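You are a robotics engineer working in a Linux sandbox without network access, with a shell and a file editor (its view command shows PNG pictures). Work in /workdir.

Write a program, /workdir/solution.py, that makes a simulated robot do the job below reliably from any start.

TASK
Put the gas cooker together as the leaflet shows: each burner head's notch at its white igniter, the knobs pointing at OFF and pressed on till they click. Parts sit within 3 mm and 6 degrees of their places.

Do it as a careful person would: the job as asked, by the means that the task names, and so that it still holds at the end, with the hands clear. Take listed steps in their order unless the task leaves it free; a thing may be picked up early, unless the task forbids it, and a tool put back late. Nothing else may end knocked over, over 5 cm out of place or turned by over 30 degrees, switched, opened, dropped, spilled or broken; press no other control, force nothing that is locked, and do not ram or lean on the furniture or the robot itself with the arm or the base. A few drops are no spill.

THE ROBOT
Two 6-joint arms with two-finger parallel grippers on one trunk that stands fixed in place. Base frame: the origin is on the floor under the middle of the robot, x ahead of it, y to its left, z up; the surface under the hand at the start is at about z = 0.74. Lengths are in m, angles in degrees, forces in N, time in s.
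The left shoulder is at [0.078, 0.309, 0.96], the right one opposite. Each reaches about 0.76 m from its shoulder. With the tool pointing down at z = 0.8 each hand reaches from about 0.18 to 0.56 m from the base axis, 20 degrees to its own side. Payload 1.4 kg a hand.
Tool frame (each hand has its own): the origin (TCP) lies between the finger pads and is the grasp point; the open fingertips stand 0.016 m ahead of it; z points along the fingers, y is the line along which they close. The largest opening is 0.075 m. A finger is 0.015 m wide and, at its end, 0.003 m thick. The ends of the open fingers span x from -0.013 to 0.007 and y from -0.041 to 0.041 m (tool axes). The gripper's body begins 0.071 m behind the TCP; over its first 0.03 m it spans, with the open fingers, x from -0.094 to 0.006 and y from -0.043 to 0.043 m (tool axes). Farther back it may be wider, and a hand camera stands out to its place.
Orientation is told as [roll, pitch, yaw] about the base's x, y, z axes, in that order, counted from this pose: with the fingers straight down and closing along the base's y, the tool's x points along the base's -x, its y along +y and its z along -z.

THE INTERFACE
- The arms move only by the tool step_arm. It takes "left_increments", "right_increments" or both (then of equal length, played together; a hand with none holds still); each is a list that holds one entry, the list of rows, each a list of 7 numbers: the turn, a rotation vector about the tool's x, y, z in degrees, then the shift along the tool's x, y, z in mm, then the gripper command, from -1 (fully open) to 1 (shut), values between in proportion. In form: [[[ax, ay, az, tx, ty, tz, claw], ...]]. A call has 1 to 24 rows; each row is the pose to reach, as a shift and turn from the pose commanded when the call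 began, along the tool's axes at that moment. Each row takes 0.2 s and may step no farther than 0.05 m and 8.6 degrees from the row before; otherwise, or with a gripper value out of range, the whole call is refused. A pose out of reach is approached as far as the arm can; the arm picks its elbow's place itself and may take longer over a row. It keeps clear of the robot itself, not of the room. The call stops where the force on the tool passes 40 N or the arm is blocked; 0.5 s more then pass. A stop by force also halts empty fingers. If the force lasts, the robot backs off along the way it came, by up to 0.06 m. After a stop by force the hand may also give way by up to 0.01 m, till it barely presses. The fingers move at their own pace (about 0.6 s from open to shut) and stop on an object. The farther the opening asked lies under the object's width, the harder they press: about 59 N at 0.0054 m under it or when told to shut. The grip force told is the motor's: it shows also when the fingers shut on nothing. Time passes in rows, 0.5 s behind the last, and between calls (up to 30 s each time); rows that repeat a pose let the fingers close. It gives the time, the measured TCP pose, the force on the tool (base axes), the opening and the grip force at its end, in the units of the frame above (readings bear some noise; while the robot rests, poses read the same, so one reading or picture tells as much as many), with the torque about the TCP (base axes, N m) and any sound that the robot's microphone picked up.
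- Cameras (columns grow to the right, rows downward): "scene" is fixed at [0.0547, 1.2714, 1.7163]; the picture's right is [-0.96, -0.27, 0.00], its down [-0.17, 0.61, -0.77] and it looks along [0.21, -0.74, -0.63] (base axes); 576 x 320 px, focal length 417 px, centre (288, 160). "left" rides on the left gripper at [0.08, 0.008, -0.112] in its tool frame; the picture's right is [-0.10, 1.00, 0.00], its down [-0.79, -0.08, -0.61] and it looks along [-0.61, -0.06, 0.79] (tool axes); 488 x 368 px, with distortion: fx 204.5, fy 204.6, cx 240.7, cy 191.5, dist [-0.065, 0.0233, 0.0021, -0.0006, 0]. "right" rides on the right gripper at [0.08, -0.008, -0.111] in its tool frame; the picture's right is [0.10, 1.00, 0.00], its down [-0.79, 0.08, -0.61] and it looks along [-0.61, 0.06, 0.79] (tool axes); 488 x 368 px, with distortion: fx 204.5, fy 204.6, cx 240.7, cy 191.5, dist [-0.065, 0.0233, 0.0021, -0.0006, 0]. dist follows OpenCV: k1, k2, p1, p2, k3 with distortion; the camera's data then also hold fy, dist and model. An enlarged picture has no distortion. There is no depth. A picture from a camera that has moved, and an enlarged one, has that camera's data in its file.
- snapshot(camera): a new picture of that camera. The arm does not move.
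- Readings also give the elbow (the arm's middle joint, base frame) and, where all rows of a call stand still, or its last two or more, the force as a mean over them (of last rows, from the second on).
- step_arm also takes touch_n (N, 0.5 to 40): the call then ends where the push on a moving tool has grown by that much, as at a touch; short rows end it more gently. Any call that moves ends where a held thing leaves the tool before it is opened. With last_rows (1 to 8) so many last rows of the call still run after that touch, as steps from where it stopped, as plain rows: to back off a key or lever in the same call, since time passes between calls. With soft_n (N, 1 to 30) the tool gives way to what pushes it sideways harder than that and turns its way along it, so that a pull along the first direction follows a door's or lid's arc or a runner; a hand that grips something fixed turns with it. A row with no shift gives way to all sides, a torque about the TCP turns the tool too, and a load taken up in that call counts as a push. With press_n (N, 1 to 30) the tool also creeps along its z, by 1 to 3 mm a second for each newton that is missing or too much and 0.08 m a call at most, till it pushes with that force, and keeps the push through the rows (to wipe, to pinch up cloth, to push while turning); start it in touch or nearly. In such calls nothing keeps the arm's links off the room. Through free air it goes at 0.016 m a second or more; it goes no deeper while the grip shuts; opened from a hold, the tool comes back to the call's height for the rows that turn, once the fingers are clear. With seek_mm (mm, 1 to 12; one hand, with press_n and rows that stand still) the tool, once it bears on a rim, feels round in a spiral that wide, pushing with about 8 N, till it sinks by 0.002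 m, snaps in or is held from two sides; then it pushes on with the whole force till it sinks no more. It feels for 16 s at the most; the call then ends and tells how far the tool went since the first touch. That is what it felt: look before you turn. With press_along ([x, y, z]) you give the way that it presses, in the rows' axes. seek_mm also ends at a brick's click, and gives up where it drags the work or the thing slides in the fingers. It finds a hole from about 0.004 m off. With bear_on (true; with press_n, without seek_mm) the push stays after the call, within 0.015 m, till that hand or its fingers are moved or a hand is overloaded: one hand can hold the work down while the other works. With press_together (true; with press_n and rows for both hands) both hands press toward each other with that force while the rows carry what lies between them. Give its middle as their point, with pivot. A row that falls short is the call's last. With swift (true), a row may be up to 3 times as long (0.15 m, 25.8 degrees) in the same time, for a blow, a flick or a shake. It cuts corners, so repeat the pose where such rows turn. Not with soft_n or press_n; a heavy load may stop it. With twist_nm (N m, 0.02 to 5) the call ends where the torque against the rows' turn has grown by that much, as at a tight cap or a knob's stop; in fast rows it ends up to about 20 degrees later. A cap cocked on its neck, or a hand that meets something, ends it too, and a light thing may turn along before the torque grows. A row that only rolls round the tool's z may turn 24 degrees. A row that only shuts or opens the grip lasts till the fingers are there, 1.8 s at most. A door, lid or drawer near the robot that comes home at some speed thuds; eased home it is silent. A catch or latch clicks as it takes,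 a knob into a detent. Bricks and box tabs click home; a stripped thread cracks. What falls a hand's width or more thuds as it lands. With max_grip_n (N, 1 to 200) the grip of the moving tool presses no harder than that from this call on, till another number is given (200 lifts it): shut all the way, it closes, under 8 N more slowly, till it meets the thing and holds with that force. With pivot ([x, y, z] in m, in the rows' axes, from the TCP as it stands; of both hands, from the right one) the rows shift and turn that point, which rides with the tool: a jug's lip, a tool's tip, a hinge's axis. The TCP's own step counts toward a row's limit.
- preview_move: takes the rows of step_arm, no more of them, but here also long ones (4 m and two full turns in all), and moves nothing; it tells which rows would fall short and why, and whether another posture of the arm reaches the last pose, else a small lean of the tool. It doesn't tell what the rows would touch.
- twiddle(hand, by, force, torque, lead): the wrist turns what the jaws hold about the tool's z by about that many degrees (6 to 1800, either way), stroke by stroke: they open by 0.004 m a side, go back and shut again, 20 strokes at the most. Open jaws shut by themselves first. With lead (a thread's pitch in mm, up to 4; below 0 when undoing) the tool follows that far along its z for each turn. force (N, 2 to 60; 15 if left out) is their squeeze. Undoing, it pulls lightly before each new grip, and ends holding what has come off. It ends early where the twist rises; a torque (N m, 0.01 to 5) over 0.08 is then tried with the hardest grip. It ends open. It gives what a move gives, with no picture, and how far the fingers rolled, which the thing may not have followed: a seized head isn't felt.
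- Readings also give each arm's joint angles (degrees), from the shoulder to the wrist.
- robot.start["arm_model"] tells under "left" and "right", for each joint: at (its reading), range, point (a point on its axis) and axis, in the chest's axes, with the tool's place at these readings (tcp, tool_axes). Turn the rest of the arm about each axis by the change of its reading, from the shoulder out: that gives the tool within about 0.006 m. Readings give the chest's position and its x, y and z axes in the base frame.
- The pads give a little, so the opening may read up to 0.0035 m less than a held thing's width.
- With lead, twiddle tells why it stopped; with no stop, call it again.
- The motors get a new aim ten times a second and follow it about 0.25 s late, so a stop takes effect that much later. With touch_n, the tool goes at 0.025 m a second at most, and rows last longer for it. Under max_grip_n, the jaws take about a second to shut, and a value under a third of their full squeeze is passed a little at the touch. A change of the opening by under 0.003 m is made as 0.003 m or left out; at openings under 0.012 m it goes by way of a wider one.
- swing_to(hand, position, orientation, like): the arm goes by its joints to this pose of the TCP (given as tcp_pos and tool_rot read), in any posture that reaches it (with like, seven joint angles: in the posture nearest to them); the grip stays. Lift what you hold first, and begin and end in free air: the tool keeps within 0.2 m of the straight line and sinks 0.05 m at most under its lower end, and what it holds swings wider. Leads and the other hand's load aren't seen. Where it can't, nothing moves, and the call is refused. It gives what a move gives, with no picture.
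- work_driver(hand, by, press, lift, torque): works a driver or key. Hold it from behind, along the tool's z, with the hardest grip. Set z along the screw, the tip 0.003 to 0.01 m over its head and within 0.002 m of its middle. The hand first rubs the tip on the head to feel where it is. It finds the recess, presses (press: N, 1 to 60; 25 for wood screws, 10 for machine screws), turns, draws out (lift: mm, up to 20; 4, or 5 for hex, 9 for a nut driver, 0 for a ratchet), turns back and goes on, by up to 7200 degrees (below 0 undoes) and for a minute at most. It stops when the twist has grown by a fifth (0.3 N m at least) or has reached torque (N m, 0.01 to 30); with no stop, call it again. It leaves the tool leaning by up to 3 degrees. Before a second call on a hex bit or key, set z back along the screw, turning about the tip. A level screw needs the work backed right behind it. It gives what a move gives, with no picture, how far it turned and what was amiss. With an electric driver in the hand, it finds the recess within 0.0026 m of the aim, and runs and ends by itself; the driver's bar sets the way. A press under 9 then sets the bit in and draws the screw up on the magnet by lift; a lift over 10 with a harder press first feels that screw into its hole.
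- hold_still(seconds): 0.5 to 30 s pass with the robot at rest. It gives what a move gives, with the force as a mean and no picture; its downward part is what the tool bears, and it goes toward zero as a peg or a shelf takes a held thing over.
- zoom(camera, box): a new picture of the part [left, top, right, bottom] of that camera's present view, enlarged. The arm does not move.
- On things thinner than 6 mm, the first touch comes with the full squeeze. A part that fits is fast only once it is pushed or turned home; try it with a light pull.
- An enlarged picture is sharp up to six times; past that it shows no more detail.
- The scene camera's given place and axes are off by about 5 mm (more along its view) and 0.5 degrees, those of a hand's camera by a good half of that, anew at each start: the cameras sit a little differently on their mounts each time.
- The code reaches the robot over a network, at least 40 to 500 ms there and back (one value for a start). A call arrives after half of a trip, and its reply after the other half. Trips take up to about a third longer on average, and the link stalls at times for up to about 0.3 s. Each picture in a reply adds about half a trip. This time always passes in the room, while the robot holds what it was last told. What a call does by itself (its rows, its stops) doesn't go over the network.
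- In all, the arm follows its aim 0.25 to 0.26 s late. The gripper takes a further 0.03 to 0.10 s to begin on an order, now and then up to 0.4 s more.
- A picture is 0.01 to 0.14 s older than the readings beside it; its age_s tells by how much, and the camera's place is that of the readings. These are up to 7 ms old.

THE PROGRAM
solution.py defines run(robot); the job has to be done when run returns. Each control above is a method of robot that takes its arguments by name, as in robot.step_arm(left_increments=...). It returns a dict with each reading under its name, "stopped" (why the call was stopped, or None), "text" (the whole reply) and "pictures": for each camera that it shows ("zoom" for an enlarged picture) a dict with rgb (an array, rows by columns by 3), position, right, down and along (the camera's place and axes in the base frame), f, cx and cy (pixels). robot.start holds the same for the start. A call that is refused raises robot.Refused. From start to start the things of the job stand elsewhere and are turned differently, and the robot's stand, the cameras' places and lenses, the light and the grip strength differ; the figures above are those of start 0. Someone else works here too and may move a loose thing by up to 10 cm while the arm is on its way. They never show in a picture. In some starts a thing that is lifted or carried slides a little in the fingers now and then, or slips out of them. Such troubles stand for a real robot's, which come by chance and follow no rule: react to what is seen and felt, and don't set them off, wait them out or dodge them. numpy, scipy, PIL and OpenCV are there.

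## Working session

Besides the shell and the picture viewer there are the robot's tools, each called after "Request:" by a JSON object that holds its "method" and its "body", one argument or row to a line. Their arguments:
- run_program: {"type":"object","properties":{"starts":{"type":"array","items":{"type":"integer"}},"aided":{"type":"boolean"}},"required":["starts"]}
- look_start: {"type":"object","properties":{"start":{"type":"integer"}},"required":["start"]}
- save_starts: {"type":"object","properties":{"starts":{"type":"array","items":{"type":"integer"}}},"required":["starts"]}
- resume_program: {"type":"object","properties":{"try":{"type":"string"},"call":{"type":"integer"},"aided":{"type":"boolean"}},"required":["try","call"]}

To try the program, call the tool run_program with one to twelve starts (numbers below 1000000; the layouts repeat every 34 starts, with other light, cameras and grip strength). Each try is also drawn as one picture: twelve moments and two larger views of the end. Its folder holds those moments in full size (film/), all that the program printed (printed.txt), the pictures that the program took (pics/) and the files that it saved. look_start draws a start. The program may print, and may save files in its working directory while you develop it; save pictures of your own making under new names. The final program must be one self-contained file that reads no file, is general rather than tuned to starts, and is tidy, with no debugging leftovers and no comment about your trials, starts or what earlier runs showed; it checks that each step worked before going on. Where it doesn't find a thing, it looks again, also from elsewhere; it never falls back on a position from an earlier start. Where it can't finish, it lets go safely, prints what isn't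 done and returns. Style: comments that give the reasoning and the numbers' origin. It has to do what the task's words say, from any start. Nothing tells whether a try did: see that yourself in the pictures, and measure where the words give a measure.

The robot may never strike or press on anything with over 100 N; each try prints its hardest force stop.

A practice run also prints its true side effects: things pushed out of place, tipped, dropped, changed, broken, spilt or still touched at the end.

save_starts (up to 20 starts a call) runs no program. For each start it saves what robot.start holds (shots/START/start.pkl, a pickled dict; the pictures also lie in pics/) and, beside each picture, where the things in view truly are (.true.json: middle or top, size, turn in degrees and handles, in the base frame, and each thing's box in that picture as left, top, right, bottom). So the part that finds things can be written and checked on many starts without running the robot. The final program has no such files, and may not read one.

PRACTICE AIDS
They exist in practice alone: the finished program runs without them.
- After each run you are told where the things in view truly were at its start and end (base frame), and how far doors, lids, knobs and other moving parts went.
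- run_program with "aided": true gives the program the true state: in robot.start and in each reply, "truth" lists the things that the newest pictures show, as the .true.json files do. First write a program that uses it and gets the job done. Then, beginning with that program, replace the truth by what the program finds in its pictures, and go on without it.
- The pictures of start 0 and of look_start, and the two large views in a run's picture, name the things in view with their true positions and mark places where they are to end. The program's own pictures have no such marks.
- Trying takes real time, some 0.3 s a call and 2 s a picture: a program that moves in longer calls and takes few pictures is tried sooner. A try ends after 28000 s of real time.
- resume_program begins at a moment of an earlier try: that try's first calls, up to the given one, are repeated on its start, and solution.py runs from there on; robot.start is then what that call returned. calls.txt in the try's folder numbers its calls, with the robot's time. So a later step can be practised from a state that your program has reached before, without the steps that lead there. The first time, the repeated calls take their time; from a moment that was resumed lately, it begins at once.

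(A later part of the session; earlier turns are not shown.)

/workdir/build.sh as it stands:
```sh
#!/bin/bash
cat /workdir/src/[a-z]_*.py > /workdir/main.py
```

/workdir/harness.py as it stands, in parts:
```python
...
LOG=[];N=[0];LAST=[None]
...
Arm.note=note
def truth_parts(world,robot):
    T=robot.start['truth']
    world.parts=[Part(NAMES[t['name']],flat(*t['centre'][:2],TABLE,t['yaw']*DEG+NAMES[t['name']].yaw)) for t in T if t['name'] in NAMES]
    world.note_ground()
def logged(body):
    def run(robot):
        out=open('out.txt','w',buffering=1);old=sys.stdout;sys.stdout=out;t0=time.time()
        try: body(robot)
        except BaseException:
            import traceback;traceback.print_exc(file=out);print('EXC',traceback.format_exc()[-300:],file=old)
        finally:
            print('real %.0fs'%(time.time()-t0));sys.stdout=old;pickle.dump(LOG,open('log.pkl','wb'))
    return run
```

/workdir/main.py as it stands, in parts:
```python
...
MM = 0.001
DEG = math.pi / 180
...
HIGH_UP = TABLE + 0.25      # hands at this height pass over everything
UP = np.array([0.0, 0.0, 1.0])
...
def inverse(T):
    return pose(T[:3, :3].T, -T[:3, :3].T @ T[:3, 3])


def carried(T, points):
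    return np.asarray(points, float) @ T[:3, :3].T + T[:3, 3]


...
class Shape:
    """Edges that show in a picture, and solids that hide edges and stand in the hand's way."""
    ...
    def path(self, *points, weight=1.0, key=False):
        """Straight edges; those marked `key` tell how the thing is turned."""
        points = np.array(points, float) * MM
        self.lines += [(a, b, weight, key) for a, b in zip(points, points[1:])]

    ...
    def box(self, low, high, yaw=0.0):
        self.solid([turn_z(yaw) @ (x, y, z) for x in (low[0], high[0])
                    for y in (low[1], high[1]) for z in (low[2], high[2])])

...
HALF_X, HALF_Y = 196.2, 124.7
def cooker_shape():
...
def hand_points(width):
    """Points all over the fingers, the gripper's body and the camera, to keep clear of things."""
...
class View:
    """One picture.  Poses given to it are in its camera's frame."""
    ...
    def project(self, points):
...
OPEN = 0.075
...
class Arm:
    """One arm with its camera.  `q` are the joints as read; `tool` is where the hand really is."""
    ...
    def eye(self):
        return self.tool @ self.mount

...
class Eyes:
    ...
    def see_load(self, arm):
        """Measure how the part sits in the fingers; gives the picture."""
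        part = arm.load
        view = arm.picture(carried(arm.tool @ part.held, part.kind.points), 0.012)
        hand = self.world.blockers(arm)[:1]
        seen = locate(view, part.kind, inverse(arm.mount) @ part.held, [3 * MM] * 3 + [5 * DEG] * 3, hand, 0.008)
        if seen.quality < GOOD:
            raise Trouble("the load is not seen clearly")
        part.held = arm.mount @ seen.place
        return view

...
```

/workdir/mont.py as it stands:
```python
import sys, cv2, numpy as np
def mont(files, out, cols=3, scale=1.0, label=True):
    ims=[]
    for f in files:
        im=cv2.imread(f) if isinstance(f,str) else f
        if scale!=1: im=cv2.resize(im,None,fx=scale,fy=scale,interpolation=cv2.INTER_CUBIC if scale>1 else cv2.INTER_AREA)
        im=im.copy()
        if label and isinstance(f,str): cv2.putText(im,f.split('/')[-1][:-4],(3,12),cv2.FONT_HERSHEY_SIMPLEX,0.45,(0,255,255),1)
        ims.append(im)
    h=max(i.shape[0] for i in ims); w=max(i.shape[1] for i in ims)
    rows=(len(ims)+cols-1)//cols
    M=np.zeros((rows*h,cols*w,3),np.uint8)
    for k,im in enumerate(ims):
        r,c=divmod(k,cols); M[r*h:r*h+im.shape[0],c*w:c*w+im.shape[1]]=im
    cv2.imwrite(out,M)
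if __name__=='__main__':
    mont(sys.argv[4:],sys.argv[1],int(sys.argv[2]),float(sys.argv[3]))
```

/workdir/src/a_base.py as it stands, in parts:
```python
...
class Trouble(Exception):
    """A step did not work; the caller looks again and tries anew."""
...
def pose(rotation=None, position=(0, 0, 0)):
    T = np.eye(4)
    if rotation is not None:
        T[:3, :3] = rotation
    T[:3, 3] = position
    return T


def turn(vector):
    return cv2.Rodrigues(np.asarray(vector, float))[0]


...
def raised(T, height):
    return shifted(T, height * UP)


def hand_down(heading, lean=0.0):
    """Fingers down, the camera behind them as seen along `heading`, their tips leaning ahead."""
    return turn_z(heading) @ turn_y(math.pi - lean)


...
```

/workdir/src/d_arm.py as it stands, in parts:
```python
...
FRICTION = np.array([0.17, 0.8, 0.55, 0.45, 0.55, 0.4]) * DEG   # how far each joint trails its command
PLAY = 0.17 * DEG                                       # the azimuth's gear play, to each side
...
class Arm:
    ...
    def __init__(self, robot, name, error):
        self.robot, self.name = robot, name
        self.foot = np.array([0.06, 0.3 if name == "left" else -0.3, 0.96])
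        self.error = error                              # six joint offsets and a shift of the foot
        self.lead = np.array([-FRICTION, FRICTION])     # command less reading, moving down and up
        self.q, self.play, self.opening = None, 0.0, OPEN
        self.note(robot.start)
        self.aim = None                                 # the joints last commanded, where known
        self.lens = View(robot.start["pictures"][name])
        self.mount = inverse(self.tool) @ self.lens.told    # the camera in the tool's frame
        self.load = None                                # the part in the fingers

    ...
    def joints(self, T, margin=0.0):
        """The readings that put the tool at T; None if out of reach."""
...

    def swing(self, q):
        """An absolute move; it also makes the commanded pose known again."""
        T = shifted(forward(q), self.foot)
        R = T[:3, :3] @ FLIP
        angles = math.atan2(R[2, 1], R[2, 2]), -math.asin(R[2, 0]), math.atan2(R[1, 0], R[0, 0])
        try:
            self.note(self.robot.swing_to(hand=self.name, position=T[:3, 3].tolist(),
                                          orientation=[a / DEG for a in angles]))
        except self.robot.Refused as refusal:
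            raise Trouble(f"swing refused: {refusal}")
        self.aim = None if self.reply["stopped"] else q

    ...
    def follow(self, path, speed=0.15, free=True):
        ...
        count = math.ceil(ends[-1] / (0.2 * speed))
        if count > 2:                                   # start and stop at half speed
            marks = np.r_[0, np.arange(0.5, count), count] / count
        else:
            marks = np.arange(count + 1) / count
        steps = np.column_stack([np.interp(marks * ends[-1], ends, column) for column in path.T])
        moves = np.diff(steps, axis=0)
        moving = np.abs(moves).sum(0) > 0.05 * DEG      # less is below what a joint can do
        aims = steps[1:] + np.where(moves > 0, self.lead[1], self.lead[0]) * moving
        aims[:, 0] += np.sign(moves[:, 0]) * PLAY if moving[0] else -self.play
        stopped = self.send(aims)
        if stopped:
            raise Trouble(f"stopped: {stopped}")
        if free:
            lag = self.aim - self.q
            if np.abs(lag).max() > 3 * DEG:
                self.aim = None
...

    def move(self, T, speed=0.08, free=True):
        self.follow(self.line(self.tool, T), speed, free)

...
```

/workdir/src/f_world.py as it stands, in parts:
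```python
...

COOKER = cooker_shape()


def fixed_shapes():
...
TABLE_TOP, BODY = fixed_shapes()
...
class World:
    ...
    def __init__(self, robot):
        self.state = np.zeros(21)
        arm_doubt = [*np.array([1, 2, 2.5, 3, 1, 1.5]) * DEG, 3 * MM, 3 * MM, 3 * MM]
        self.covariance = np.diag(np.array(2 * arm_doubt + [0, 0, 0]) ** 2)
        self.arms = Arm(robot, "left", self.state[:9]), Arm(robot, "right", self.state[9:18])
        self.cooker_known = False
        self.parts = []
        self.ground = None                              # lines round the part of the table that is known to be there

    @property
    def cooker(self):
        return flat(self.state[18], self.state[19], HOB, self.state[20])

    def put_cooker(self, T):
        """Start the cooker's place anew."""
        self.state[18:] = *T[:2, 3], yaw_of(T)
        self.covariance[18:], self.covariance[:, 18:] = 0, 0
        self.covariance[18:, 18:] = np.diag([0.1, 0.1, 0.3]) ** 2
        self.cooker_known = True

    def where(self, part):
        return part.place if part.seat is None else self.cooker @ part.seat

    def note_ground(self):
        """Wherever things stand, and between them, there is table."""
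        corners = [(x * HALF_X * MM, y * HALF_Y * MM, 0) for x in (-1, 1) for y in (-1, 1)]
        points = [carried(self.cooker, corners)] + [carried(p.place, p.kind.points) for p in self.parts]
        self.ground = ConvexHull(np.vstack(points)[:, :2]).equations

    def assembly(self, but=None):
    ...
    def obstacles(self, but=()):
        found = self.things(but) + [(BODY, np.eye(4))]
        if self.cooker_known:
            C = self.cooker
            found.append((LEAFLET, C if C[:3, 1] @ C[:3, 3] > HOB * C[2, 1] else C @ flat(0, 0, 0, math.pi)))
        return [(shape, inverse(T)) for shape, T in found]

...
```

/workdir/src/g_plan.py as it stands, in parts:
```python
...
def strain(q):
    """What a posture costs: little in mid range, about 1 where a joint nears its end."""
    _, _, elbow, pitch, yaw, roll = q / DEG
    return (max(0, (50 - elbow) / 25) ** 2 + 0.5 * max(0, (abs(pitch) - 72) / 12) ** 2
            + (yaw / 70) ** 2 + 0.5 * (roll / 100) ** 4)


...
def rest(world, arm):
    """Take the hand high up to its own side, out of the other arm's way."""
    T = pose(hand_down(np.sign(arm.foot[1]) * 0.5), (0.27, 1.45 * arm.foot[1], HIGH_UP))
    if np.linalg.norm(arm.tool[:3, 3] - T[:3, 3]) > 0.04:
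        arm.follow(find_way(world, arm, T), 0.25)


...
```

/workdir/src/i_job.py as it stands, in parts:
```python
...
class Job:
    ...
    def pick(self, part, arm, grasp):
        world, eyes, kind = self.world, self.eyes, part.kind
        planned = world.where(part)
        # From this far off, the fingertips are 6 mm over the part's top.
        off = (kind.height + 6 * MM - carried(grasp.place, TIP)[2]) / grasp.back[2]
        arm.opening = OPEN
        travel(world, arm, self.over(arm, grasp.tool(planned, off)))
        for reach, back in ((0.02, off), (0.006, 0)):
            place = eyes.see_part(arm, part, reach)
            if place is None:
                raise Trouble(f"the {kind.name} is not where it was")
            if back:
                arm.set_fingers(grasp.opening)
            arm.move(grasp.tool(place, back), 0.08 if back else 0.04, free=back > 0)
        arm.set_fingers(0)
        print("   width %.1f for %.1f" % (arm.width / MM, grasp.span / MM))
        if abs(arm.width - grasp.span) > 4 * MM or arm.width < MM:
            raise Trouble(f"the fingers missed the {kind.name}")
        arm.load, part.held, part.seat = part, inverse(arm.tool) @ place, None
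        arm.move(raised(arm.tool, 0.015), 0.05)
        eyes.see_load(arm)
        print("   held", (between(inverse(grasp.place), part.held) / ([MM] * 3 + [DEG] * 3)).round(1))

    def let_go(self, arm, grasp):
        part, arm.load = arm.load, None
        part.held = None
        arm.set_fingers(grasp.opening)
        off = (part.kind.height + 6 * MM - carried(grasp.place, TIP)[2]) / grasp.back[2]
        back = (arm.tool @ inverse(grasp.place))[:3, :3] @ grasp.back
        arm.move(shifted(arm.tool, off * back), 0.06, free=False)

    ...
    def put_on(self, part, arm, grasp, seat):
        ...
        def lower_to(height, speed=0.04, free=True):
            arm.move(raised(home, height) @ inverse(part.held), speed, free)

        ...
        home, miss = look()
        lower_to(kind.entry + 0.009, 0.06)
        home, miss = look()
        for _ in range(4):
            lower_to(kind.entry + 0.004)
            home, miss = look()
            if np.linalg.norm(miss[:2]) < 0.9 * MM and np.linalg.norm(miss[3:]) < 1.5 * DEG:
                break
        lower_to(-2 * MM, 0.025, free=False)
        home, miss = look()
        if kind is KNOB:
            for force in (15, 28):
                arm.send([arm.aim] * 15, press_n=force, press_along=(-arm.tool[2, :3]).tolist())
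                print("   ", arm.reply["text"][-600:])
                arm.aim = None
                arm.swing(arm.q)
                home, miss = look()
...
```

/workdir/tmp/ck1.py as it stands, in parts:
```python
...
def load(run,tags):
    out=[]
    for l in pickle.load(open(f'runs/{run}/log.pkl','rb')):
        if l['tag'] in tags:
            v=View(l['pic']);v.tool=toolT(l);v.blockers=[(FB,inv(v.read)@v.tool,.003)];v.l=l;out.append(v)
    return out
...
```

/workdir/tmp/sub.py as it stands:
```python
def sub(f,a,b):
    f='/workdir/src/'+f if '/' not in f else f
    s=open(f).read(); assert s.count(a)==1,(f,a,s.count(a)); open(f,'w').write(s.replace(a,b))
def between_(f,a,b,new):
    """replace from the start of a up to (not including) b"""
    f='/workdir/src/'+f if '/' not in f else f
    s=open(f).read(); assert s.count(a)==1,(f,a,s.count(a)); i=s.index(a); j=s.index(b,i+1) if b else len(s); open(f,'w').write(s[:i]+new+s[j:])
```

Request:
{"method": "run_program", "body": {
  "starts": [2],
  "aided": true
}}

```text
start 2: the program ran to its end; ended at 9 s after 7 calls; force stops 0; side effects: none; picture: runs/012_start2/film.png
truly, at the start (base frame, m): gas cooker middle [0.559, 0.215, 0.786], turned -91.0 degrees; burner tray middle [0.386, 0.592, 0.747], turned 164.0 degrees; large burner head middle [0.31, -0.032, 0.753], turned 10.0 degrees; brass flame ring middle [0.325, 0.053, 0.747], turned 177.0 degrees; large burner cap middle [0.366, 0.431, 0.747], turned 173.0 degrees; pan support middle [0.596, 0.623, 0.77], turned 95.0 degrees; burner tray middle [0.449, -0.191, 0.747], turned -144.0 degrees; small burner head middle [0.335, 0.324, 0.753], turned 102.0 degrees; small burner cap middle [0.354, 0.132, 0.747], turned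 -100.0 degrees; pan support middle [0.674, -0.151, 0.77], turned 50.0 degrees; control knob middle [0.348, 0.202, 0.75], turned 95.0 degrees; control knob middle [0.374, 0.259, 0.75], turned 179.0 degrees
truly, at the end (base frame, m): gas cooker middle [0.559, 0.215, 0.786], turned -91.0 degrees; burner tray middle [0.386, 0.592, 0.747], turned 164.0 degrees; large burner head middle [0.31, -0.032, 0.753], turned 10.0 degrees; brass flame ring middle [0.325, 0.053, 0.747], turned 177.0 degrees; large burner cap middle [0.366, 0.431, 0.747], turned 173.0 degrees; pan support middle [0.596, 0.623, 0.77], turned 95.0 degrees; burner tray middle [0.449, -0.191, 0.747], turned -144.0 degrees; small burner head middle [0.335, 0.324, 0.753], turned 102.0 degrees; small burner cap middle [0.354, 0.132, 0.747], turned -100.0 degrees; pan support middle [0.674, -0.151, 0.77], turned 50.0 degrees; control knob middle [0.348, 0.202, 0.75], turned 95.0 degrees; control knob middle [0.374, 0.259, 0.75], turned 179.0 degrees
EXC     rest(world, arm)
    ~~~~^^^^^^^^^^^^
  File "/workdir/main.py", line 1119, in rest
    arm.follow(find_way(world, arm, T), 0.25)
    ~~~~~~~~~~^^^^^^^^^^^^^^^^^^^^^^^^^^^^^^^
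  File "/workdir/main.py", line 722, in follow
    raise Trouble("the arm fell short")
main.Trouble: the arm fell short
```

```bash
cd /workdir; cat runs/012_start2/out.txt | grep -v 'see_cooker  q0.[678]' | cut -c1-200
```

```text
Traceback (most recent call last):
  File "/workdir/harness.py", line 57, in run
    try: body(robot)
         ~~~~^^^^^^^
  File "solution.py", line 7, in run
    job=Job(robot);job.look_round();truth_parts(job.world,robot)
                   ~~~~~~~~~~~~~~^^
  File "/workdir/main.py", line 1269, in look_round
    rest(world, arm)
    ~~~~^^^^^^^^^^^^
  File "/workdir/main.py", line 1119, in rest
    arm.follow(find_way(world, arm, T), 0.25)
    ~~~~~~~~~~^^^^^^^^^^^^^^^^^^^^^^^^^^^^^^^
  File "/workdir/main.py", line 722, in follow
    raise Trouble("the arm fell short")
main.Trouble: the arm fell short
real 5s
```

```bash
cd /workdir; cat runs/012_start2/calls.txt | cut -c1-300; ls runs/012_start2; PYTHONPATH=tmp python - <<'E'
from sub import *
sub('/workdir/harness.py','def truth_parts','''_send=Arm.send
def send(self,aims,**k):
    r=_send(self,aims,**k);lag=(aims[-1]-self.q)/DEG
    if np.abs(lag).max()>2.2 and not k: print('    lag',lag,'q',self.q/DEG,[l[:300] for l in self.reply['text'].split('\\n') if l and not l.startswith(('time:','left_','right_','chest'))])
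    return r
Arm.send=send
def truth_parts''')
E
```

```text
1 1.4 s swing_to
2 3.2 s step_arm
3 3.4 s snapshot
4 3.6 s zoom
5 3.8 s zoom
6 4.8 s swing_to
7 8.7 s step_arm
calls.txt
film
film.png
log.pkl
out.txt
ov
pics
printed.txt
solution.py
```

Request:
{"method": "run_program", "body": {
  "starts": [2],
  "aided": true
}}

```text
start 2: the program ran to its end; ended at 9 s after 7 calls; force stops 0; side effects: none; picture: runs/013_start2/film.png
truly, at the start (base frame, m): gas cooker middle [0.559, 0.215, 0.786], turned -91.0 degrees; burner tray middle [0.386, 0.592, 0.747], turned 164.0 degrees; large burner head middle [0.31, -0.032, 0.753], turned 10.0 degrees; brass flame ring middle [0.325, 0.053, 0.747], turned 177.0 degrees; large burner cap middle [0.366, 0.431, 0.747], turned 173.0 degrees; pan support middle [0.596, 0.623, 0.77], turned 95.0 degrees; burner tray middle [0.449, -0.191, 0.747], turned -144.0 degrees; small burner head middle [0.335, 0.324, 0.753], turned 102.0 degrees; small burner cap middle [0.354, 0.132, 0.747], turned -100.0 degrees; pan support middle [0.674, -0.151, 0.77], turned 50.0 degrees; control knob middle [0.348, 0.202, 0.75], turned 95.0 degrees; control knob middle [0.374, 0.259, 0.75], turned 179.0 degrees
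truly, at the end (base frame, m): gas cooker middle [0.559, 0.215, 0.786], turned -91.0 degrees; burner tray middle [0.386, 0.592, 0.747], turned 164.0 degrees; large burner head middle [0.31, -0.032, 0.753], turned 10.0 degrees; brass flame ring middle [0.325, 0.053, 0.747], turned 177.0 degrees; large burner cap middle [0.366, 0.431, 0.747], turned 173.0 degrees; pan support middle [0.596, 0.623, 0.77], turned 95.0 degrees; burner tray middle [0.449, -0.191, 0.747], turned -144.0 degrees; small burner head middle [0.335, 0.324, 0.753], turned 102.0 degrees; small burner cap middle [0.354, 0.132, 0.747], turned -100.0 degrees; pan support middle [0.674, -0.151, 0.77], turned 50.0 degrees; control knob middle [0.348, 0.202, 0.75], turned 95.0 degrees; control knob middle [0.374, 0.259, 0.75], turned 179.0 degrees
EXC     rest(world, arm)
    ~~~~^^^^^^^^^^^^
  File "/workdir/main.py", line 1119, in rest
    arm.follow(find_way(world, arm, T), 0.25)
    ~~~~~~~~~~^^^^^^^^^^^^^^^^^^^^^^^^^^^^^^^
  File "/workdir/main.py", line 722, in follow
    raise Trouble("the arm fell short")
main.Trouble: the arm fell short
```

```bash
cd /workdir; head -3 runs/013_start2/out.txt | cut -c1-900
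```

```text
    lag [-4.36 -0.05  1.21 -1.36  5.95  2.42] q [-28.1   3.9  96.8  78.8  -5.4  -6.3] ["right joints allow a turn about the tool's z of: [130.0, -120.0]", 'the right forearm leant on something, up to 5 N']
Traceback (most recent call last):
  File "/workdir/harness.py", line 63, in run
```

View /workdir/runs/013_start2/film.png

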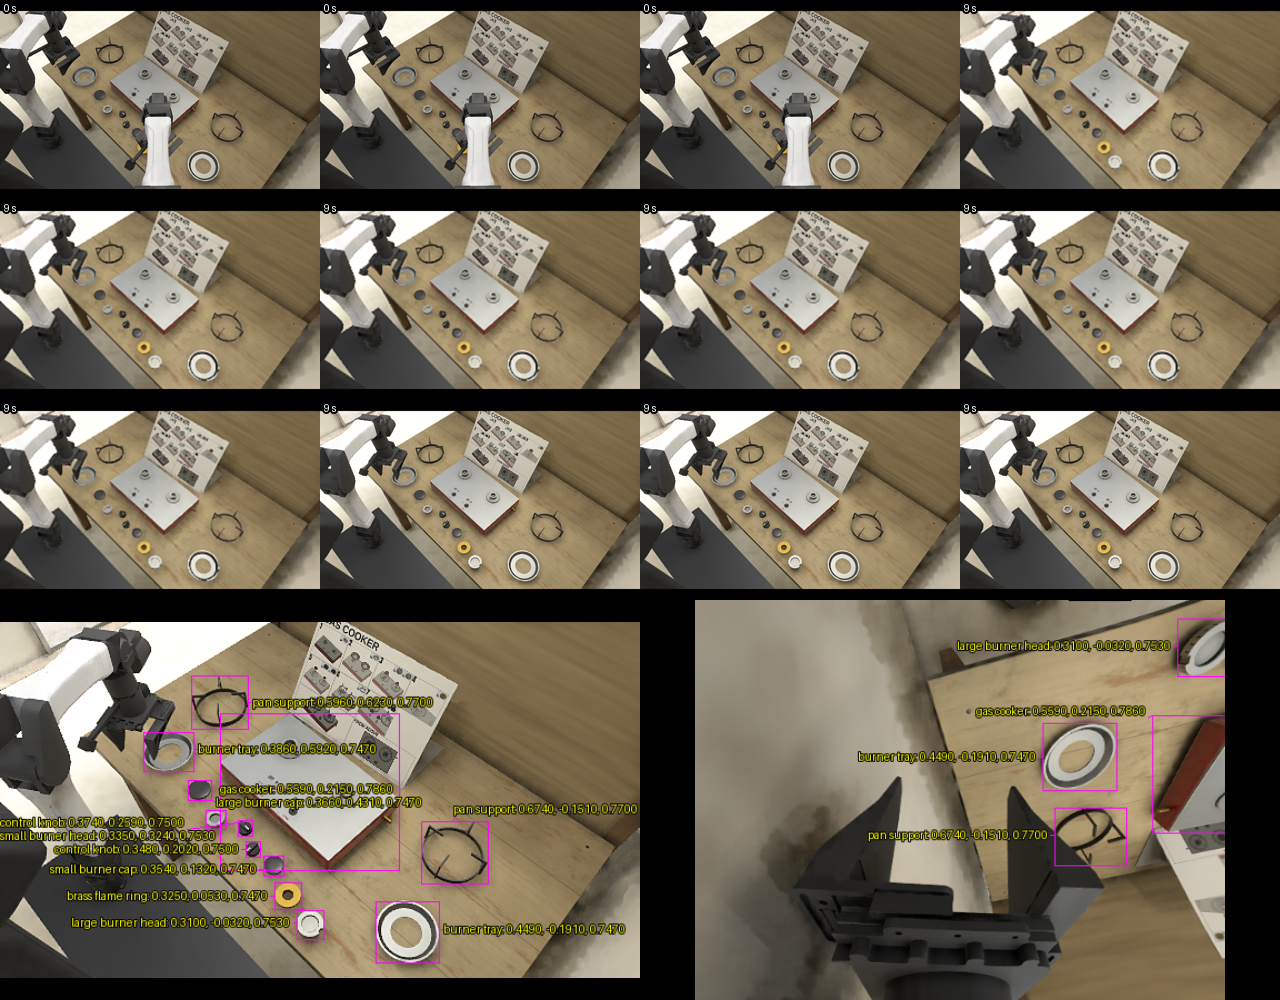

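```bash
cd /workdir; python mont.py tmp/m.png 2 0.95 shots/2/pics/000_scene.png shots/3/pics/000_scene.png shots/5/pics/000_scene.png shots/13/pics/000_scene.png shots/19/pics/000_scene.png shots/26/pics/000_scene.png; python - <<'E'
import pickle
for s in range(34):
    st=pickle.load(open(f'/workdir/shots/{s}/start.pkl','rb'))
    print(s,[round(x,2) for x in st['pictures']['scene']['position']],[round(x,2) for x in st['left_tcp_pos']],[round(x,2) for x in st['right_tcp_pos']],st['right_joint angles'][0],end=' | ' if s%2==0 else '\n')
E
```

```text
0 [np.float64(0.05), np.float64(1.27), np.float64(1.72)] [0.28, 0.43, 0.99] [0.3, -0.15, 0.99] 27.6 | 1 [np.float64(-0.3), np.float64(1.38), np.float64(2.04)] [0.3, 0.16, 0.99] [0.32, -0.11, 0.99] 32.5
2 [np.float64(0.06), np.float64(-0.3), np.float64(1.77)] [0.25, 0.48, 1.01] [0.26, -0.07, 0.99] 42.8 | 3 [np.float64(-0.19), np.float64(1.28), np.float64(2.07)] [0.29, 0.41, 0.99] [0.32, -0.23, 1.03] 12.5
4 [np.float64(0.14), np.float64(1.09), np.float64(1.49)] [0.23, 0.5, 1.03] [0.26, -0.08, 0.99] 41.4 | 5 [np.float64(0.08), np.float64(0.85), np.float64(1.59)] [0.26, 0.08, 0.99] [0.31, -0.13, 0.99] 29.5
6 [np.float64(-0.45), np.float64(1.34), np.float64(1.94)] [0.25, 0.47, 1.02] [0.26, -0.08, 0.99] 42.0 | 7 [np.float64(-0.13), np.float64(-0.44), np.float64(2.03)] [0.26, 0.47, 0.99] [0.32, -0.1, 0.99] 32.8
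8 [np.float64(0.1), np.float64(0.12), np.float64(1.96)] [0.28, 0.43, 0.99] [0.31, -0.24, 0.99] 11.3 | 9 [np.float64(-0.11), np.float64(-0.49), np.float64(2.05)] [0.29, 0.43, 0.99] [0.34, -0.21, 0.99] 15.5
10 [np.float64(0.11), np.float64(-0.06), np.float64(1.97)] [0.29, 0.42, 0.99] [0.29, -0.16, 1.01] 26.4 | 11 [np.float64(0.26), np.float64(1.05), np.float64(1.52)] [0.31, 0.11, 0.99] [0.32, -0.11, 0.99] 32.5
12 [np.float64(0.01), np.float64(1.0), np.float64(1.51)] [0.31, 0.25, 1.02] [0.26, -0.08, 0.99] 42.2 | 13 [np.float64(-0.16), np.float64(1.04), np.float64(1.93)] [0.25, 0.48, 0.99] [0.31, -0.11, 0.99] 32.1
14 [np.float64(0.22), np.float64(0.31), np.float64(1.97)] [0.28, 0.44, 0.99] [0.33, -0.21, 0.99] 15.5 | 15 [np.float64(-0.06), np.float64(0.94), np.float64(1.62)] [0.24, 0.49, 0.99] [0.26, -0.08, 0.99] 41.4
16 [np.float64(0.29), np.float64(-0.1), np.float64(1.95)] [0.28, 0.44, 0.99] [0.3, -0.14, 0.99] 28.7 | 17 [np.float64(0.27), np.float64(0.54), np.float64(1.88)] [0.25, 0.48, 0.99] [0.31, -0.12, 0.99] 31.2
18 [np.float64(0.17), np.float64(-0.4), np.float64(1.79)] [0.27, 0.45, 0.99] [0.31, -0.12, 0.99] 30.7 | 19 [np.float64(-0.3), np.float64(0.76), np.float64(2.09)] [0.27, 0.45, 0.99] [0.29, -0.17, 0.99] 25.2
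20 [np.float64(0.06), np.float64(1.02), np.float64(1.54)] [0.29, 0.16, 0.99] [0.31, -0.13, 1.02] 29.5 | 21 [np.float64(0.03), np.float64(-0.32), np.float64(1.78)] [0.25, 0.48, 0.99] [0.32, -0.1, 0.99] 32.6
22 [np.float64(-0.05), np.float64(0.78), np.float64(1.72)] [0.29, 0.17, 0.99] [0.27, -0.05, 0.99] 44.7 | 23 [np.float64(-0.16), np.float64(1.29), np.float64(2.13)] [0.27, 0.03, 0.99] [0.31, -0.24, 0.99] 11.0
24 [np.float64(-0.12), np.float64(1.53), np.float64(2.05)] [0.32, 0.23, 0.99] [0.27, -0.05, 0.99] 44.9 | 25 [np.float64(-0.34), np.float64(1.95), np.float64(2.01)] [0.27, 0.45, 0.99] [0.31, -0.11, 0.99] 31.9
26 [np.float64(0.06), np.float64(0.88), np.float64(1.72)] [0.27, 0.46, 1.03] [0.31, -0.13, 0.99] 29.8 | 27 [np.float64(0.1), np.float64(0.84), np.float64(1.74)] [0.29, 0.18, 1.01] [0.32, -0.11, 0.99] 33.0
28 [np.float64(-0.1), np.float64(1.22), np.float64(1.72)] [0.3, 0.14, 0.99] [0.31, -0.12, 0.99] 31.5 | 29 [np.float64(-0.38), np.float64(1.52), np.float64(1.99)] [0.27, 0.07, 1.02] [0.31, -0.13, 1.01] 29.9
30 [np.float64(0.2), np.float64(1.07), np.float64(1.52)] [0.27, 0.45, 0.98] [0.25, -0.1, 1.02] 39.5 | 31 [np.float64(0.26), np.float64(-0.03), np.float64(1.97)] [0.27, 0.45, 0.99] [0.29, -0.16, 1.03] 26.1
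32 [np.float64(-0.01), np.float64(1.4), np.float64(2.17)] [0.31, 0.13, 0.99] [0.29, -0.17, 0.99] 24.9 | 33 [np.float64(-0.14), np.float64(-0.47), np.float64(2.03)] [0.27, 0.46, 1.02] [0.31, -0.11, 0.99] 31.8
```

View /workdir/tmp/m.png

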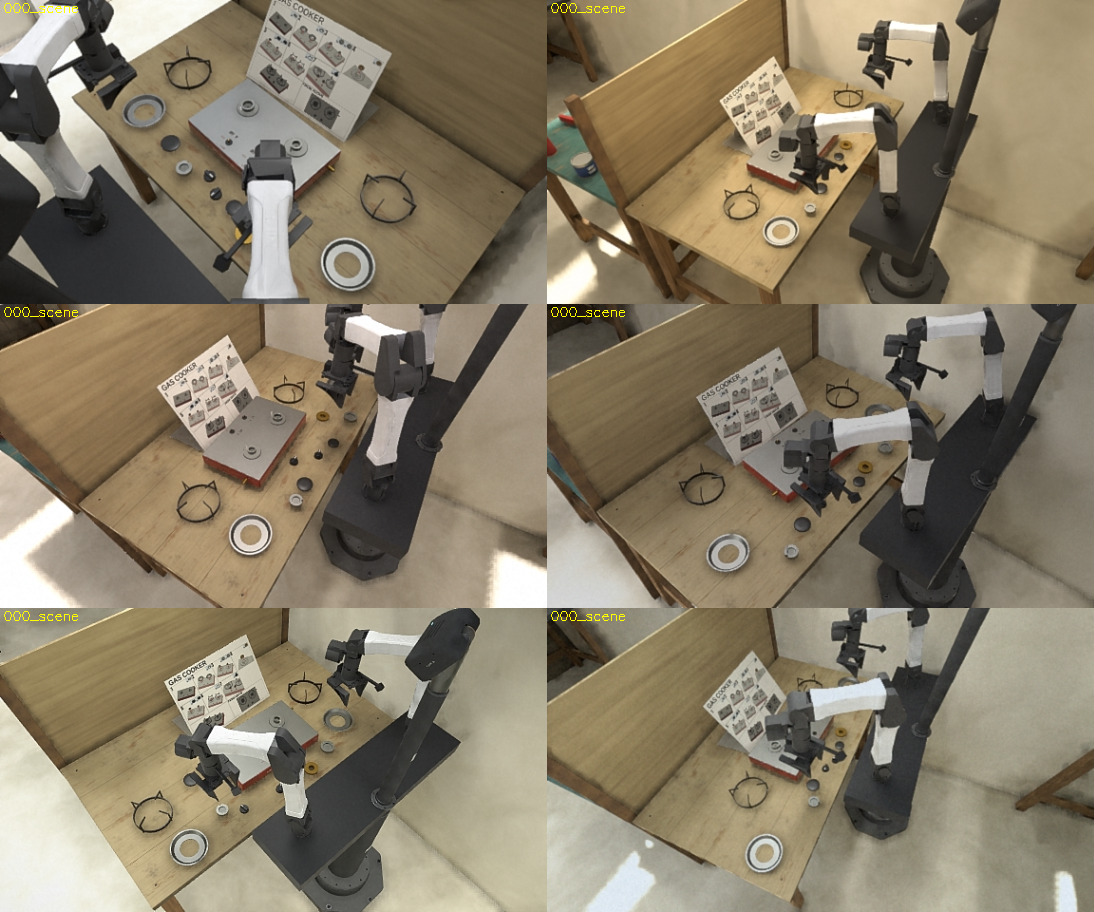

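```bash
cd /workdir; cat > tmp/rect.py <<'E'
import sys,pickle;sys.path[:0]=['/workdir','/workdir/tmp']
from main import *
from lay import things,cooker
from mont import mont
ims=[];z=float(sys.argv[1])
for s in map(int,sys.argv[2:]):
    st=pickle.load(open(f'shots/{s}/start.pkl','rb'));v=View(st['pictures']['scene'])
    r=.006
    x,y=np.meshgrid(1.35-np.arange(260)*r,1.0-np.arange(340)*r,indexing='ij')
    P=np.stack([x,y,0*x+z],-1);px=v.project(carried(inverse(v.told),P)).astype('f4')
    im=cv2.remap(st['pictures']['scene']['rgb'][...,::-1].copy(),px[...,0],px[...,1],cv2.INTER_LINEAR)
    for yy in(-.3,-.5,-.7): 
        c=int((1-yy)/r);im[::4,c]=(255,0,0)
    for xx in(0,.5,1): im[int((1.35-xx)/r),::4]=(255,0,0)
    cv2.putText(im,str(s),(3,14),0,.5,(0,255,255));ims.append(im)
mont(ims,'tmp/m.png',3)
E
python tmp/rect.py 0.74 0 1 2 3 6 13 19 23 24 25 29 32
```

```text
(no output)
```

View /workdir/tmp/m.png

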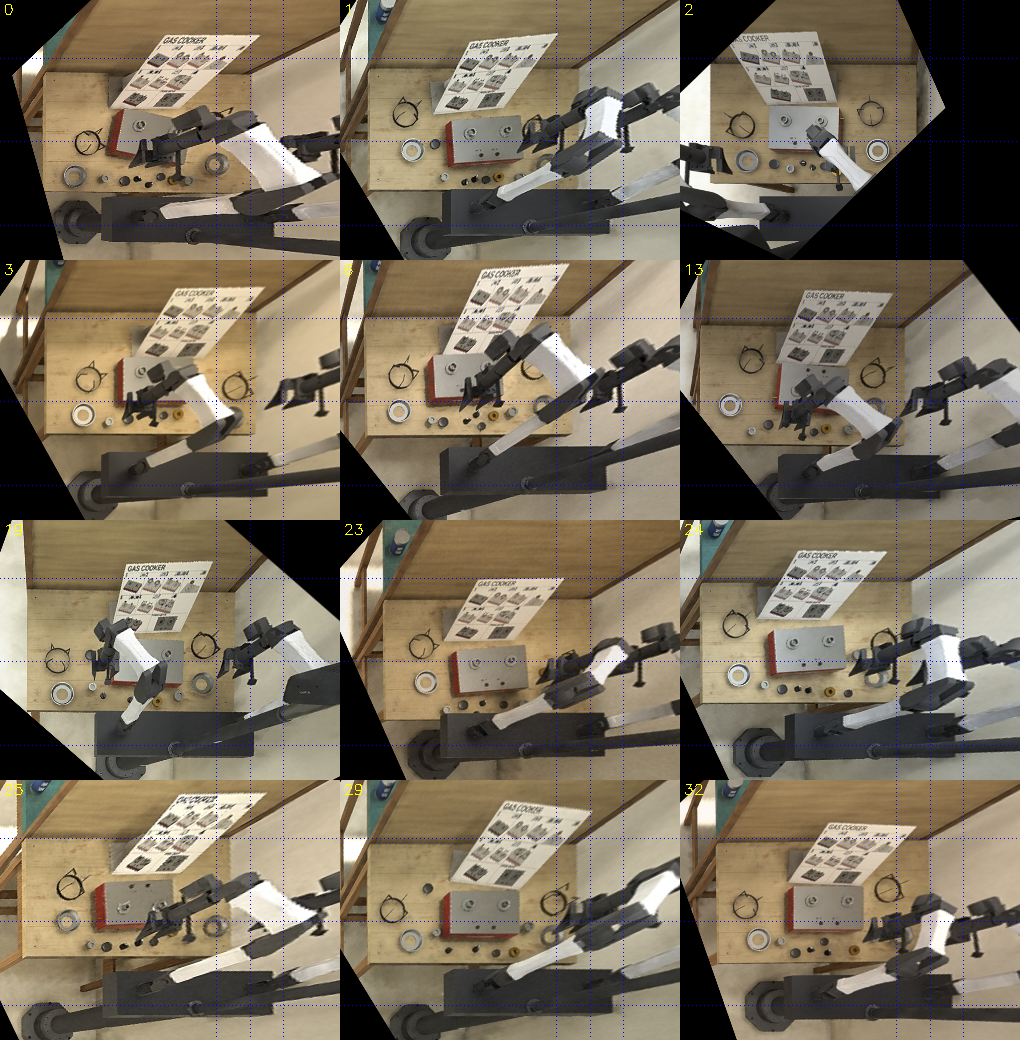

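```bash
cd /workdir; PYTHONPATH=tmp python - <<'E'
from sub import *
sub('f_world.py','''        self.ground = None                              # lines round the part of the table that is known to be there
''','''        self.ground = None                              # lines round the part of the table that is known to be there
        self.sides, self.walls = [0.0, 0.0], None
        for arm in self.arms:
            self.widen([arm.foot, *carried(arm.tool, hand_points(OPEN))])

    def widen(self, points):
        """A wall may stand beside the table: the hands go at most 9 cm beyond what is known to be there."""
        y = np.array(points)[:, 1]
        self.sides = [min(self.sides[0], y.min() - 0.09), max(self.sides[1], y.max() + 0.09)]
        self.walls = Shape()
        for side, far in zip(self.sides, (-3000, 3000)):
            self.walls.box((-3000, side / MM, 0), (3000, far, 3000))
''')
sub('f_world.py','''        self.cooker_known = True

    def where''','''        self.cooker_known = True
        self.widen(carried(T, CORNERS))

    def where''')
sub('f_world.py','''        corners = [(x * HALF_X * MM, y * HALF_Y * MM, 0) for x in (-1, 1) for y in (-1, 1)]
        points = [carried(self.cooker, corners)] + [carried(p.place, p.kind.points) for p in self.parts]
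        self.ground = ConvexHull(np.vstack(points)[:, :2]).equations
''','''        points = np.vstack([carried(self.cooker, CORNERS)] + [carried(p.place, p.kind.points) for p in self.parts])
        self.ground = ConvexHull(points[:, :2]).equations
        self.widen(points)
''')
sub('f_world.py','''COOKER = cooker_shape()
''','''COOKER = cooker_shape()
CORNERS = [(x * HALF_X * MM, y * HALF_Y * MM, 0) for x in (-1, 1) for y in (-1, 1)]
''')
sub('f_world.py','[(BODY, np.eye(4))]','[(BODY, np.eye(4)), (self.walls, np.eye(4))]')
sub('g_plan.py','''    T = pose(hand_down(np.sign(arm.foot[1]) * 0.5), (0.27, 1.45 * arm.foot[1], HIGH_UP))
''','''    azimuth = math.asin(np.clip((world.sides[int(arm.foot[1] > 0)] - arm.foot[1]) / 0.25, -1, 1)) / 3 - np.sign(arm.foot[1]) * 0.12
    T = pose(hand_down(azimuth), (arm.foot[0] + 0.25 * math.cos(azimuth), arm.foot[1] + 0.25 * math.sin(azimuth), HIGH_UP))
''')
E
./build.sh
```

```text
(no output)
```

Request:
{"method": "run_program", "body": {
  "starts": [2],
  "aided": true
}}

```text
start 2: the program ran to its end; ended at 135 s after 111 calls; force stops 0; side effects: cooker large head is still touched; picture: runs/014_start2/film.png
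truly, at the start (base frame, m): gas cooker middle [0.559, 0.215, 0.786], turned -91.0 degrees; burner tray middle [0.386, 0.592, 0.747], turned 164.0 degrees; large burner head middle [0.31, -0.032, 0.753], turned 10.0 degrees; brass flame ring middle [0.325, 0.053, 0.747], turned 177.0 degrees; large burner cap middle [0.366, 0.431, 0.747], turned 173.0 degrees; pan support middle [0.596, 0.623, 0.77], turned 95.0 degrees; burner tray middle [0.449, -0.191, 0.747], turned -144.0 degrees; small burner head middle [0.335, 0.324, 0.753], turned 102.0 degrees; small burner cap middle [0.354, 0.132, 0.747], turned -100.0 degrees; pan support middle [0.674, -0.151, 0.77], turned 50.0 degrees; control knob middle [0.348, 0.202, 0.75], turned 95.0 degrees; control knob middle [0.374, 0.259, 0.75], turned 179.0 degrees
truly, at the end (base frame, m): gas cooker middle [0.559, 0.215, 0.786], turned -91.0 degrees; burner tray middle [0.597, 0.327, 0.809], turned 129.0 degrees; large burner head middle [0.594, 0.327, 0.857], turned -91.0 degrees; brass flame ring middle [0.325, 0.053, 0.747], turned 177.0 degrees; large burner cap middle [0.366, 0.431, 0.747], turned 173.0 degrees; pan support middle [0.596, 0.623, 0.77], turned 95.0 degrees; burner tray middle [0.592, 0.123, 0.809], turned -130.0 degrees; small burner head middle [0.335, 0.324, 0.753], turned 102.0 degrees; small burner cap middle [0.354, 0.132, 0.747], turned -100.0 degrees; pan support middle [0.674, -0.151, 0.77], turned 50.0 degrees; control knob middle [0.348, 0.202, 0.75], turned 95.0 degrees; control knob middle [0.374, 0.259, 0.75], turned 179.0 degrees; cooker leaflet middle [0.829, 0.268, 0.873], turned -88.0 degrees
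EXC ^^^^^^^^^^^^^^^^^^^^^^^^^^^^^^^^^^^^^^^^^^^^^^^^^^^^^^
  File "/workdir/main.py", line 730, in move
    self.follow(self.line(self.tool, T), speed, free)
                ~~~~~~~~~^^^^^^^^^^^^^^
  File "/workdir/main.py", line 648, in line
    raise Trouble("out of reach")
main.Trouble: out of reach
```

```bash
cd /workdir; cat runs/014_start2/out.txt | grep -v 'see_cooker  q0.[678]' | cut -c1-200
```

```text
     014_see_cooker  q0.54 k0.00 [1.5 0.4 -1.9|-0.5 -0.1 -0.5]
tray left 0.3 t=24
     015_see_part tray q0.93 k0.00 [-10.0 -6.1 -0.7|-0.4 -0.2 -0.0]
     016_see_part tray q0.92 k0.00 [1.1 -0.2 -1.3|-0.2 -0.1 -0.0]
   width 4.7 for 3.0
     017_see_load tray q0.93 k0.00 [-0.7 -0.7 0.2|0.6 0.0 0.0]
   held [ 0.   1.1 -0.6  0.9 -0.2 -0.2]
     018_see_load tray q0.86 k0.00 [-0.0 0.1 -0.4|0.3 -0.3 0.0]
   miss [ 3.3  8.4 35.9  1.4 -1.2  0.1]
     021_see_load tray q0.72 k0.00 [-0.1 -0.0 -0.2|0.1 -0.1 -0.0]
   miss [ 1.7  3.3  9.2  1.2 -0.6 -0.1]
     024_see_load tray q0.76 k0.00 [0.0 -0.0 -0.0|-0.0 -0.0 0.0]
   miss [ 2.   2.1  6.1  0.6 -0.2 -0.1]
     027_see_load tray q0.71 k0.00 [0.0 -0.0 -0.0|0.0 -0.0 0.0]
   miss [ 0.9  1.7  7.1  0.5 -0.1 -0.3]
     030_see_load tray q0.75 k0.00 [0.0 0.0 -0.0|0.0 -0.0 -0.0]
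   miss [1.2 1.2 7.8 0.5 0.1 0.3]
     033_see_load tray q0.76 k0.00 [0.0 -0.0 -0.1|0.1 -0.0 -0.0]
   miss [ 1.3  0.8  8.3  0.3 -0.1  0.2]
     036_see_load tray q0.75 k0.00 [0.1 0.1 0.3|-0.2 0.0 0.0]
   miss [-0.8 -0.1  0.2 -0.4  0.2 -0.1]
     041_see_seated tray q0.89 k0.00 [-0.2 0.5 -0.2|0.0 0.1 -0.0]
   SEATED tray [-0.22  0.51 -0.25  0.01  0.06 -0.  ]
tray right 0.3 t=40
     042_see_part tray q0.96 k0.00 [-7.1 5.8 -4.0|-0.3 -0.4 -0.0]
     043_see_part tray q0.87 k0.00 [0.6 -1.7 -3.1|-0.2 -0.4 -0.0]
   width 4.3 for 3.0
     044_see_load tray q0.90 k0.00 [-1.7 0.8 0.8|-0.1 -0.4 -0.0]
   held [ 1.4  0.8 -0.9 -0.2 -0.8 -0.1]
     045_see_load tray q0.83 k0.00 [-0.0 -0.2 -0.5|-0.0 -0.5 -0.0]
   miss [-1.7 -0.4 41.1 -0.5 -1.  -0.5]
     048_see_load tray q0.80 k0.00 [-0.0 0.0 -0.3|-0.1 -0.1 0.0]
   miss [ 2.2 -0.5 12.1  0.1 -0.9 -0.2]
     051_see_load tray q0.74 k0.00 [-0.1 0.0 0.2|0.1 0.2 0.0]
   miss [ 2.4 -0.8  5.5 -0.1 -0.3  0.2]
     054_see_load tray q0.75 k0.00 [-0.0 0.0 0.0|0.0 0.0 0.0]
   miss [ 3.3 -0.4  5.8 -0.1 -0.8  0.1]
     057_see_load tray q0.76 k0.00 [0.1 -0.0 -0.1|-0.0 -0.1 0.0]
   miss [ 0.8 -0.3  8.1 -0.2 -0.4 -0.1]
     060_see_load tray q0.69 k0.00 [0.0 0.0 0.0|0.0 0.0 -0.0]
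   miss [-0.3 -0.1  0.  -0.2  0.1 -0. ]
     065_see_seated tray q0.85 k0.00 [-0.3 -0.2 -0.8|0.0 0.0 0.0]
   SEATED tray [-0.3  -0.2  -0.83  0.02  0.03  0.  ]
large head left 2.3 t=77
     066_see_part large head q0.92 k0.88 [5.0 -3.2 1.9|0.4 0.0 -0.2]
     067_see_part large head q0.94 k0.92 [-1.3 -0.6 0.9|0.3 0.2 -0.2]
   width 56.7 for 56.0
     068_see_load large head q0.89 k0.90 [-0.4 0.1 -0.4|0.3 0.1 -0.1]
   held [-1.7 -1.1 -0.6  0.1  0.4  0. ]
     069_see_load large head q0.77 k0.89 [0.1 0.0 -0.0|0.0 -0.0 -0.0]
     071_see_cooker  q0.59 k0.00 [-0.3 0.4 0.9|0.3 -0.1 -0.1]
   miss [-1.5 -7.8 31.5  1.1  0.3  0.2]
Traceback (most recent call last):
  File "/workdir/harness.py", line 63, in run
    try: body(robot)
         ~~~~^^^^^^^
  File "solution.py", line 8, in run
    job.assemble()
    ~~~~~~~~~~~~^^
  File "/workdir/main.py", line 1397, in assemble
    self.install(kind, at)
    ~~~~~~~~~~~~^^^^^^^^^^
  File "/workdir/main.py", line 1390, in install
    return self.put_on(part, plan.arm, plan.grasp, plan.seat)
           ~~~~~~~~~~~^^^^^^^^^^^^^^^^^^^^^^^^^^^^^^^^^^^^^^^
  File "/workdir/main.py", line 1355, in put_on
    lower_to(kind.entry + 0.009, 0.06)
    ~~~~~~~~^^^^^^^^^^^^^^^^^^^^^^^^^^
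  File "/workdir/main.py", line 1351, in lower_to
    arm.move(raised(home, height) @ inverse(part.held), speed, free)
    ~~~~~~~~^^^^^^^^^^^^^^^^^^^^^^^^^^^^^^^^^^^^^^^^^^^^^^^^^^^^^^^^
  File "/workdir/main.py", line 730, in move
    self.follow(self.line(self.tool, T), speed, free)
                ~~~~~~~~~^^^^^^^^^^^^^^
  File "/workdir/main.py", line 648, in line
    raise Trouble("out of reach")
main.Trouble: out of reach
real 148s
```

```bash
cd /workdir; PYTHONPATH=tmp python - <<'E'
from sub import *
sub('d_arm.py','''        self.lead = np.array([-FRICTION, FRICTION])     # command less reading, moving down and up
''','''        # A joint's command less its reading is friction times its direction, plus its sag under a load.
        self.lag = np.column_stack([FRICTION, 0 * FRICTION])
        self.lag_doubt = np.array([np.diag([0.3 * f, 0.3 * f]) ** 2 for f in FRICTION])
''')
between_('d_arm.py','''        aims = steps[1:] + np.where''','''    def move(self''','''        aims = steps[1:] + np.sign(moves) * moving * self.lag[:, 0] + self.lag[:, 1]
        aims[:, 0] += np.sign(moves[:, 0]) * PLAY if moving[0] else -self.play
        stopped = self.send(aims)
        if stopped:
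            raise Trouble(f"stopped: {stopped}")
        self.lag_doubt[:, 1, 1] += ends[-1] * (FRICTION * (1 if self.load else 0.4)) ** 2
        if free:
            lag = self.aim - self.q
            if np.abs(lag).max() > 4 * DEG:
                self.aim = None
                raise Trouble("the arm fell short")
            last = moves[-2:].sum(0)
            for j in np.flatnonzero((np.abs(last) > 0.15 * DEG) & (last * moves[-1] > 0)):
                rate, doubt = np.array([np.sign(last[j]), 1]), self.lag_doubt[j]
                gain = doubt @ rate / (rate @ doubt @ rate + (0.12 * DEG) ** 2)
                self.lag[j] += gain * (lag[j] - rate @ self.lag[j])
                doubt -= np.outer(gain, rate @ doubt)

    def hold(self, part):
        """Note a new load, or None; the joints' sag changes with it."""
        self.load = part
        self.lag[:, 1] = 0
        self.lag_doubt[:, 0, 1] = self.lag_doubt[:, 1, 0] = 0
        self.lag_doubt[:, 1, 1] = (FRICTION * (1 if part else 0.3)) ** 2

''')
sub('g_plan.py','max(0, (50 - elbow) / 25) ** 2','max(0, (52 - elbow) / 14) ** 2')
sub('i_job.py','''        arm.load, part.held, part.seat = part, inverse(arm.tool) @ place, None
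''','''        part.held, part.seat = inverse(arm.tool) @ place, None
        arm.hold(part)
''')
sub('i_job.py','''        part, arm.load = arm.load, None
        part.held = None
''','''        part = arm.load
        part.held = None
        arm.hold(None)
''')
sub('i_job.py','''            arm.move(raised(home, height) @ inverse(part.held), speed, free)
''','''            arm.move(arm.load_to(raised(home, height)), speed, free)
''')
sub('i_job.py','lower_to(-2 * MM, 0.025','lower_to(-3 * MM, 0.025')
sub('d_arm.py','''    def swing(self, q):''','''    def load_to(self, place):
        """The tool's pose that brings the load to `place`; at the end of the reach it may tilt by 3 degrees."""
        across = np.cross(place[:3, 3] - self.foot, UP)
        for tilt in np.arange(0, 3.1, 0.5) * DEG:
            T = pose(turn(tilt * across / np.linalg.norm(across)) @ place[:3, :3], place[:3, 3]) @ inverse(self.load.held)
            if self.joints(T) is not None:
                return T
        raise Trouble("out of reach")

    def swing(self, q):''')
sub('/workdir/harness.py','def truth_parts','''MOVES=[]
_follow=Arm.follow
def follow(self,path,speed=.15,free=True):
    q0=self.q.copy() ;lag=self.lag.copy();_follow(self,path,speed,free)
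    MOVES.append(dict(arm=self.name,q0=q0,path=np.array(path),aim=self.aim,q=self.q.copy(),play=self.play,lag=lag,free=free,load=self.load.kind.name if self.load else None,speed=speed,n=N[0]))
Arm.follow=follow
def truth_parts''')
sub('/workdir/harness.py',"pickle.dump(LOG,open('log.pkl','wb'))","pickle.dump(LOG,open('log.pkl','wb'));pickle.dump(MOVES,open('moves.pkl','wb'))")
E
./build.sh; cat > o.sh <<'E'
#!/bin/bash
# compact view of a run's out.txt
f=$(ls -d /workdir/runs/$1* | tail -1)/out.txt
grep -v -E 'see_cooker  q0.(5[5-9]|[6-9])|see_load .* q0.[6-9]|^  File|^    [~^ ]+$' $f | cut -c1-${2:-160}
E
chmod +x o.sh
```

```text
(no output)
```

Request:
{"method": "run_program", "body": {
  "starts": [2],
  "aided": true
}}

```text
start 2: the program ran to its end; ended at 355 s after 326 calls; force stops 0; side effects: none; picture: runs/015_start2/film.png
truly, at the start (base frame, m): gas cooker middle [0.559, 0.215, 0.786], turned -91.0 degrees; burner tray middle [0.386, 0.592, 0.747], turned 164.0 degrees; large burner head middle [0.31, -0.032, 0.753], turned 10.0 degrees; brass flame ring middle [0.325, 0.053, 0.747], turned 177.0 degrees; large burner cap middle [0.366, 0.431, 0.747], turned 173.0 degrees; pan support middle [0.596, 0.623, 0.77], turned 95.0 degrees; burner tray middle [0.449, -0.191, 0.747], turned -144.0 degrees; small burner head middle [0.335, 0.324, 0.753], turned 102.0 degrees; small burner cap middle [0.354, 0.132, 0.747], turned -100.0 degrees; pan support middle [0.674, -0.151, 0.77], turned 50.0 degrees; control knob middle [0.348, 0.202, 0.75], turned 95.0 degrees; control knob middle [0.374, 0.259, 0.75], turned 179.0 degrees
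truly, at the end (base frame, m): gas cooker middle [0.559, 0.215, 0.786], turned -91.0 degrees; burner tray middle [0.598, 0.327, 0.809], turned 129.0 degrees; large burner head middle [0.597, 0.327, 0.823], turned -93.0 degrees; brass flame ring middle [0.597, 0.327, 0.837], turned -142.0 degrees; large burner cap middle [0.596, 0.327, 0.846], turned 149.0 degrees; pan support middle [0.598, 0.326, 0.832], turned 88.0 degrees; burner tray middle [0.592, 0.123, 0.809], turned -130.0 degrees; small burner head middle [0.593, 0.123, 0.823], turned -91.0 degrees; small burner cap middle [0.592, 0.123, 0.837], turned -89.0 degrees; pan support middle [0.674, -0.151, 0.77], turned 50.0 degrees; control knob middle [0.348, 0.202, 0.75], turned 95.0 degrees; control knob middle [0.374, 0.259, 0.75], turned 179.0 degrees
EXC ~~^^^^^^^^^^
  File "/workdir/main.py", line 1410, in install
    self.pick(part, plan.arm, plan.grasp)
    ~~~~~~~~~^^^^^^^^^^^^^^^^^^^^^^^^^^^^
  File "/workdir/main.py", line 1333, in pick
    raise Trouble(f"the {kind.name} is not where it was")
main.Trouble: the pan support is not where it was
```

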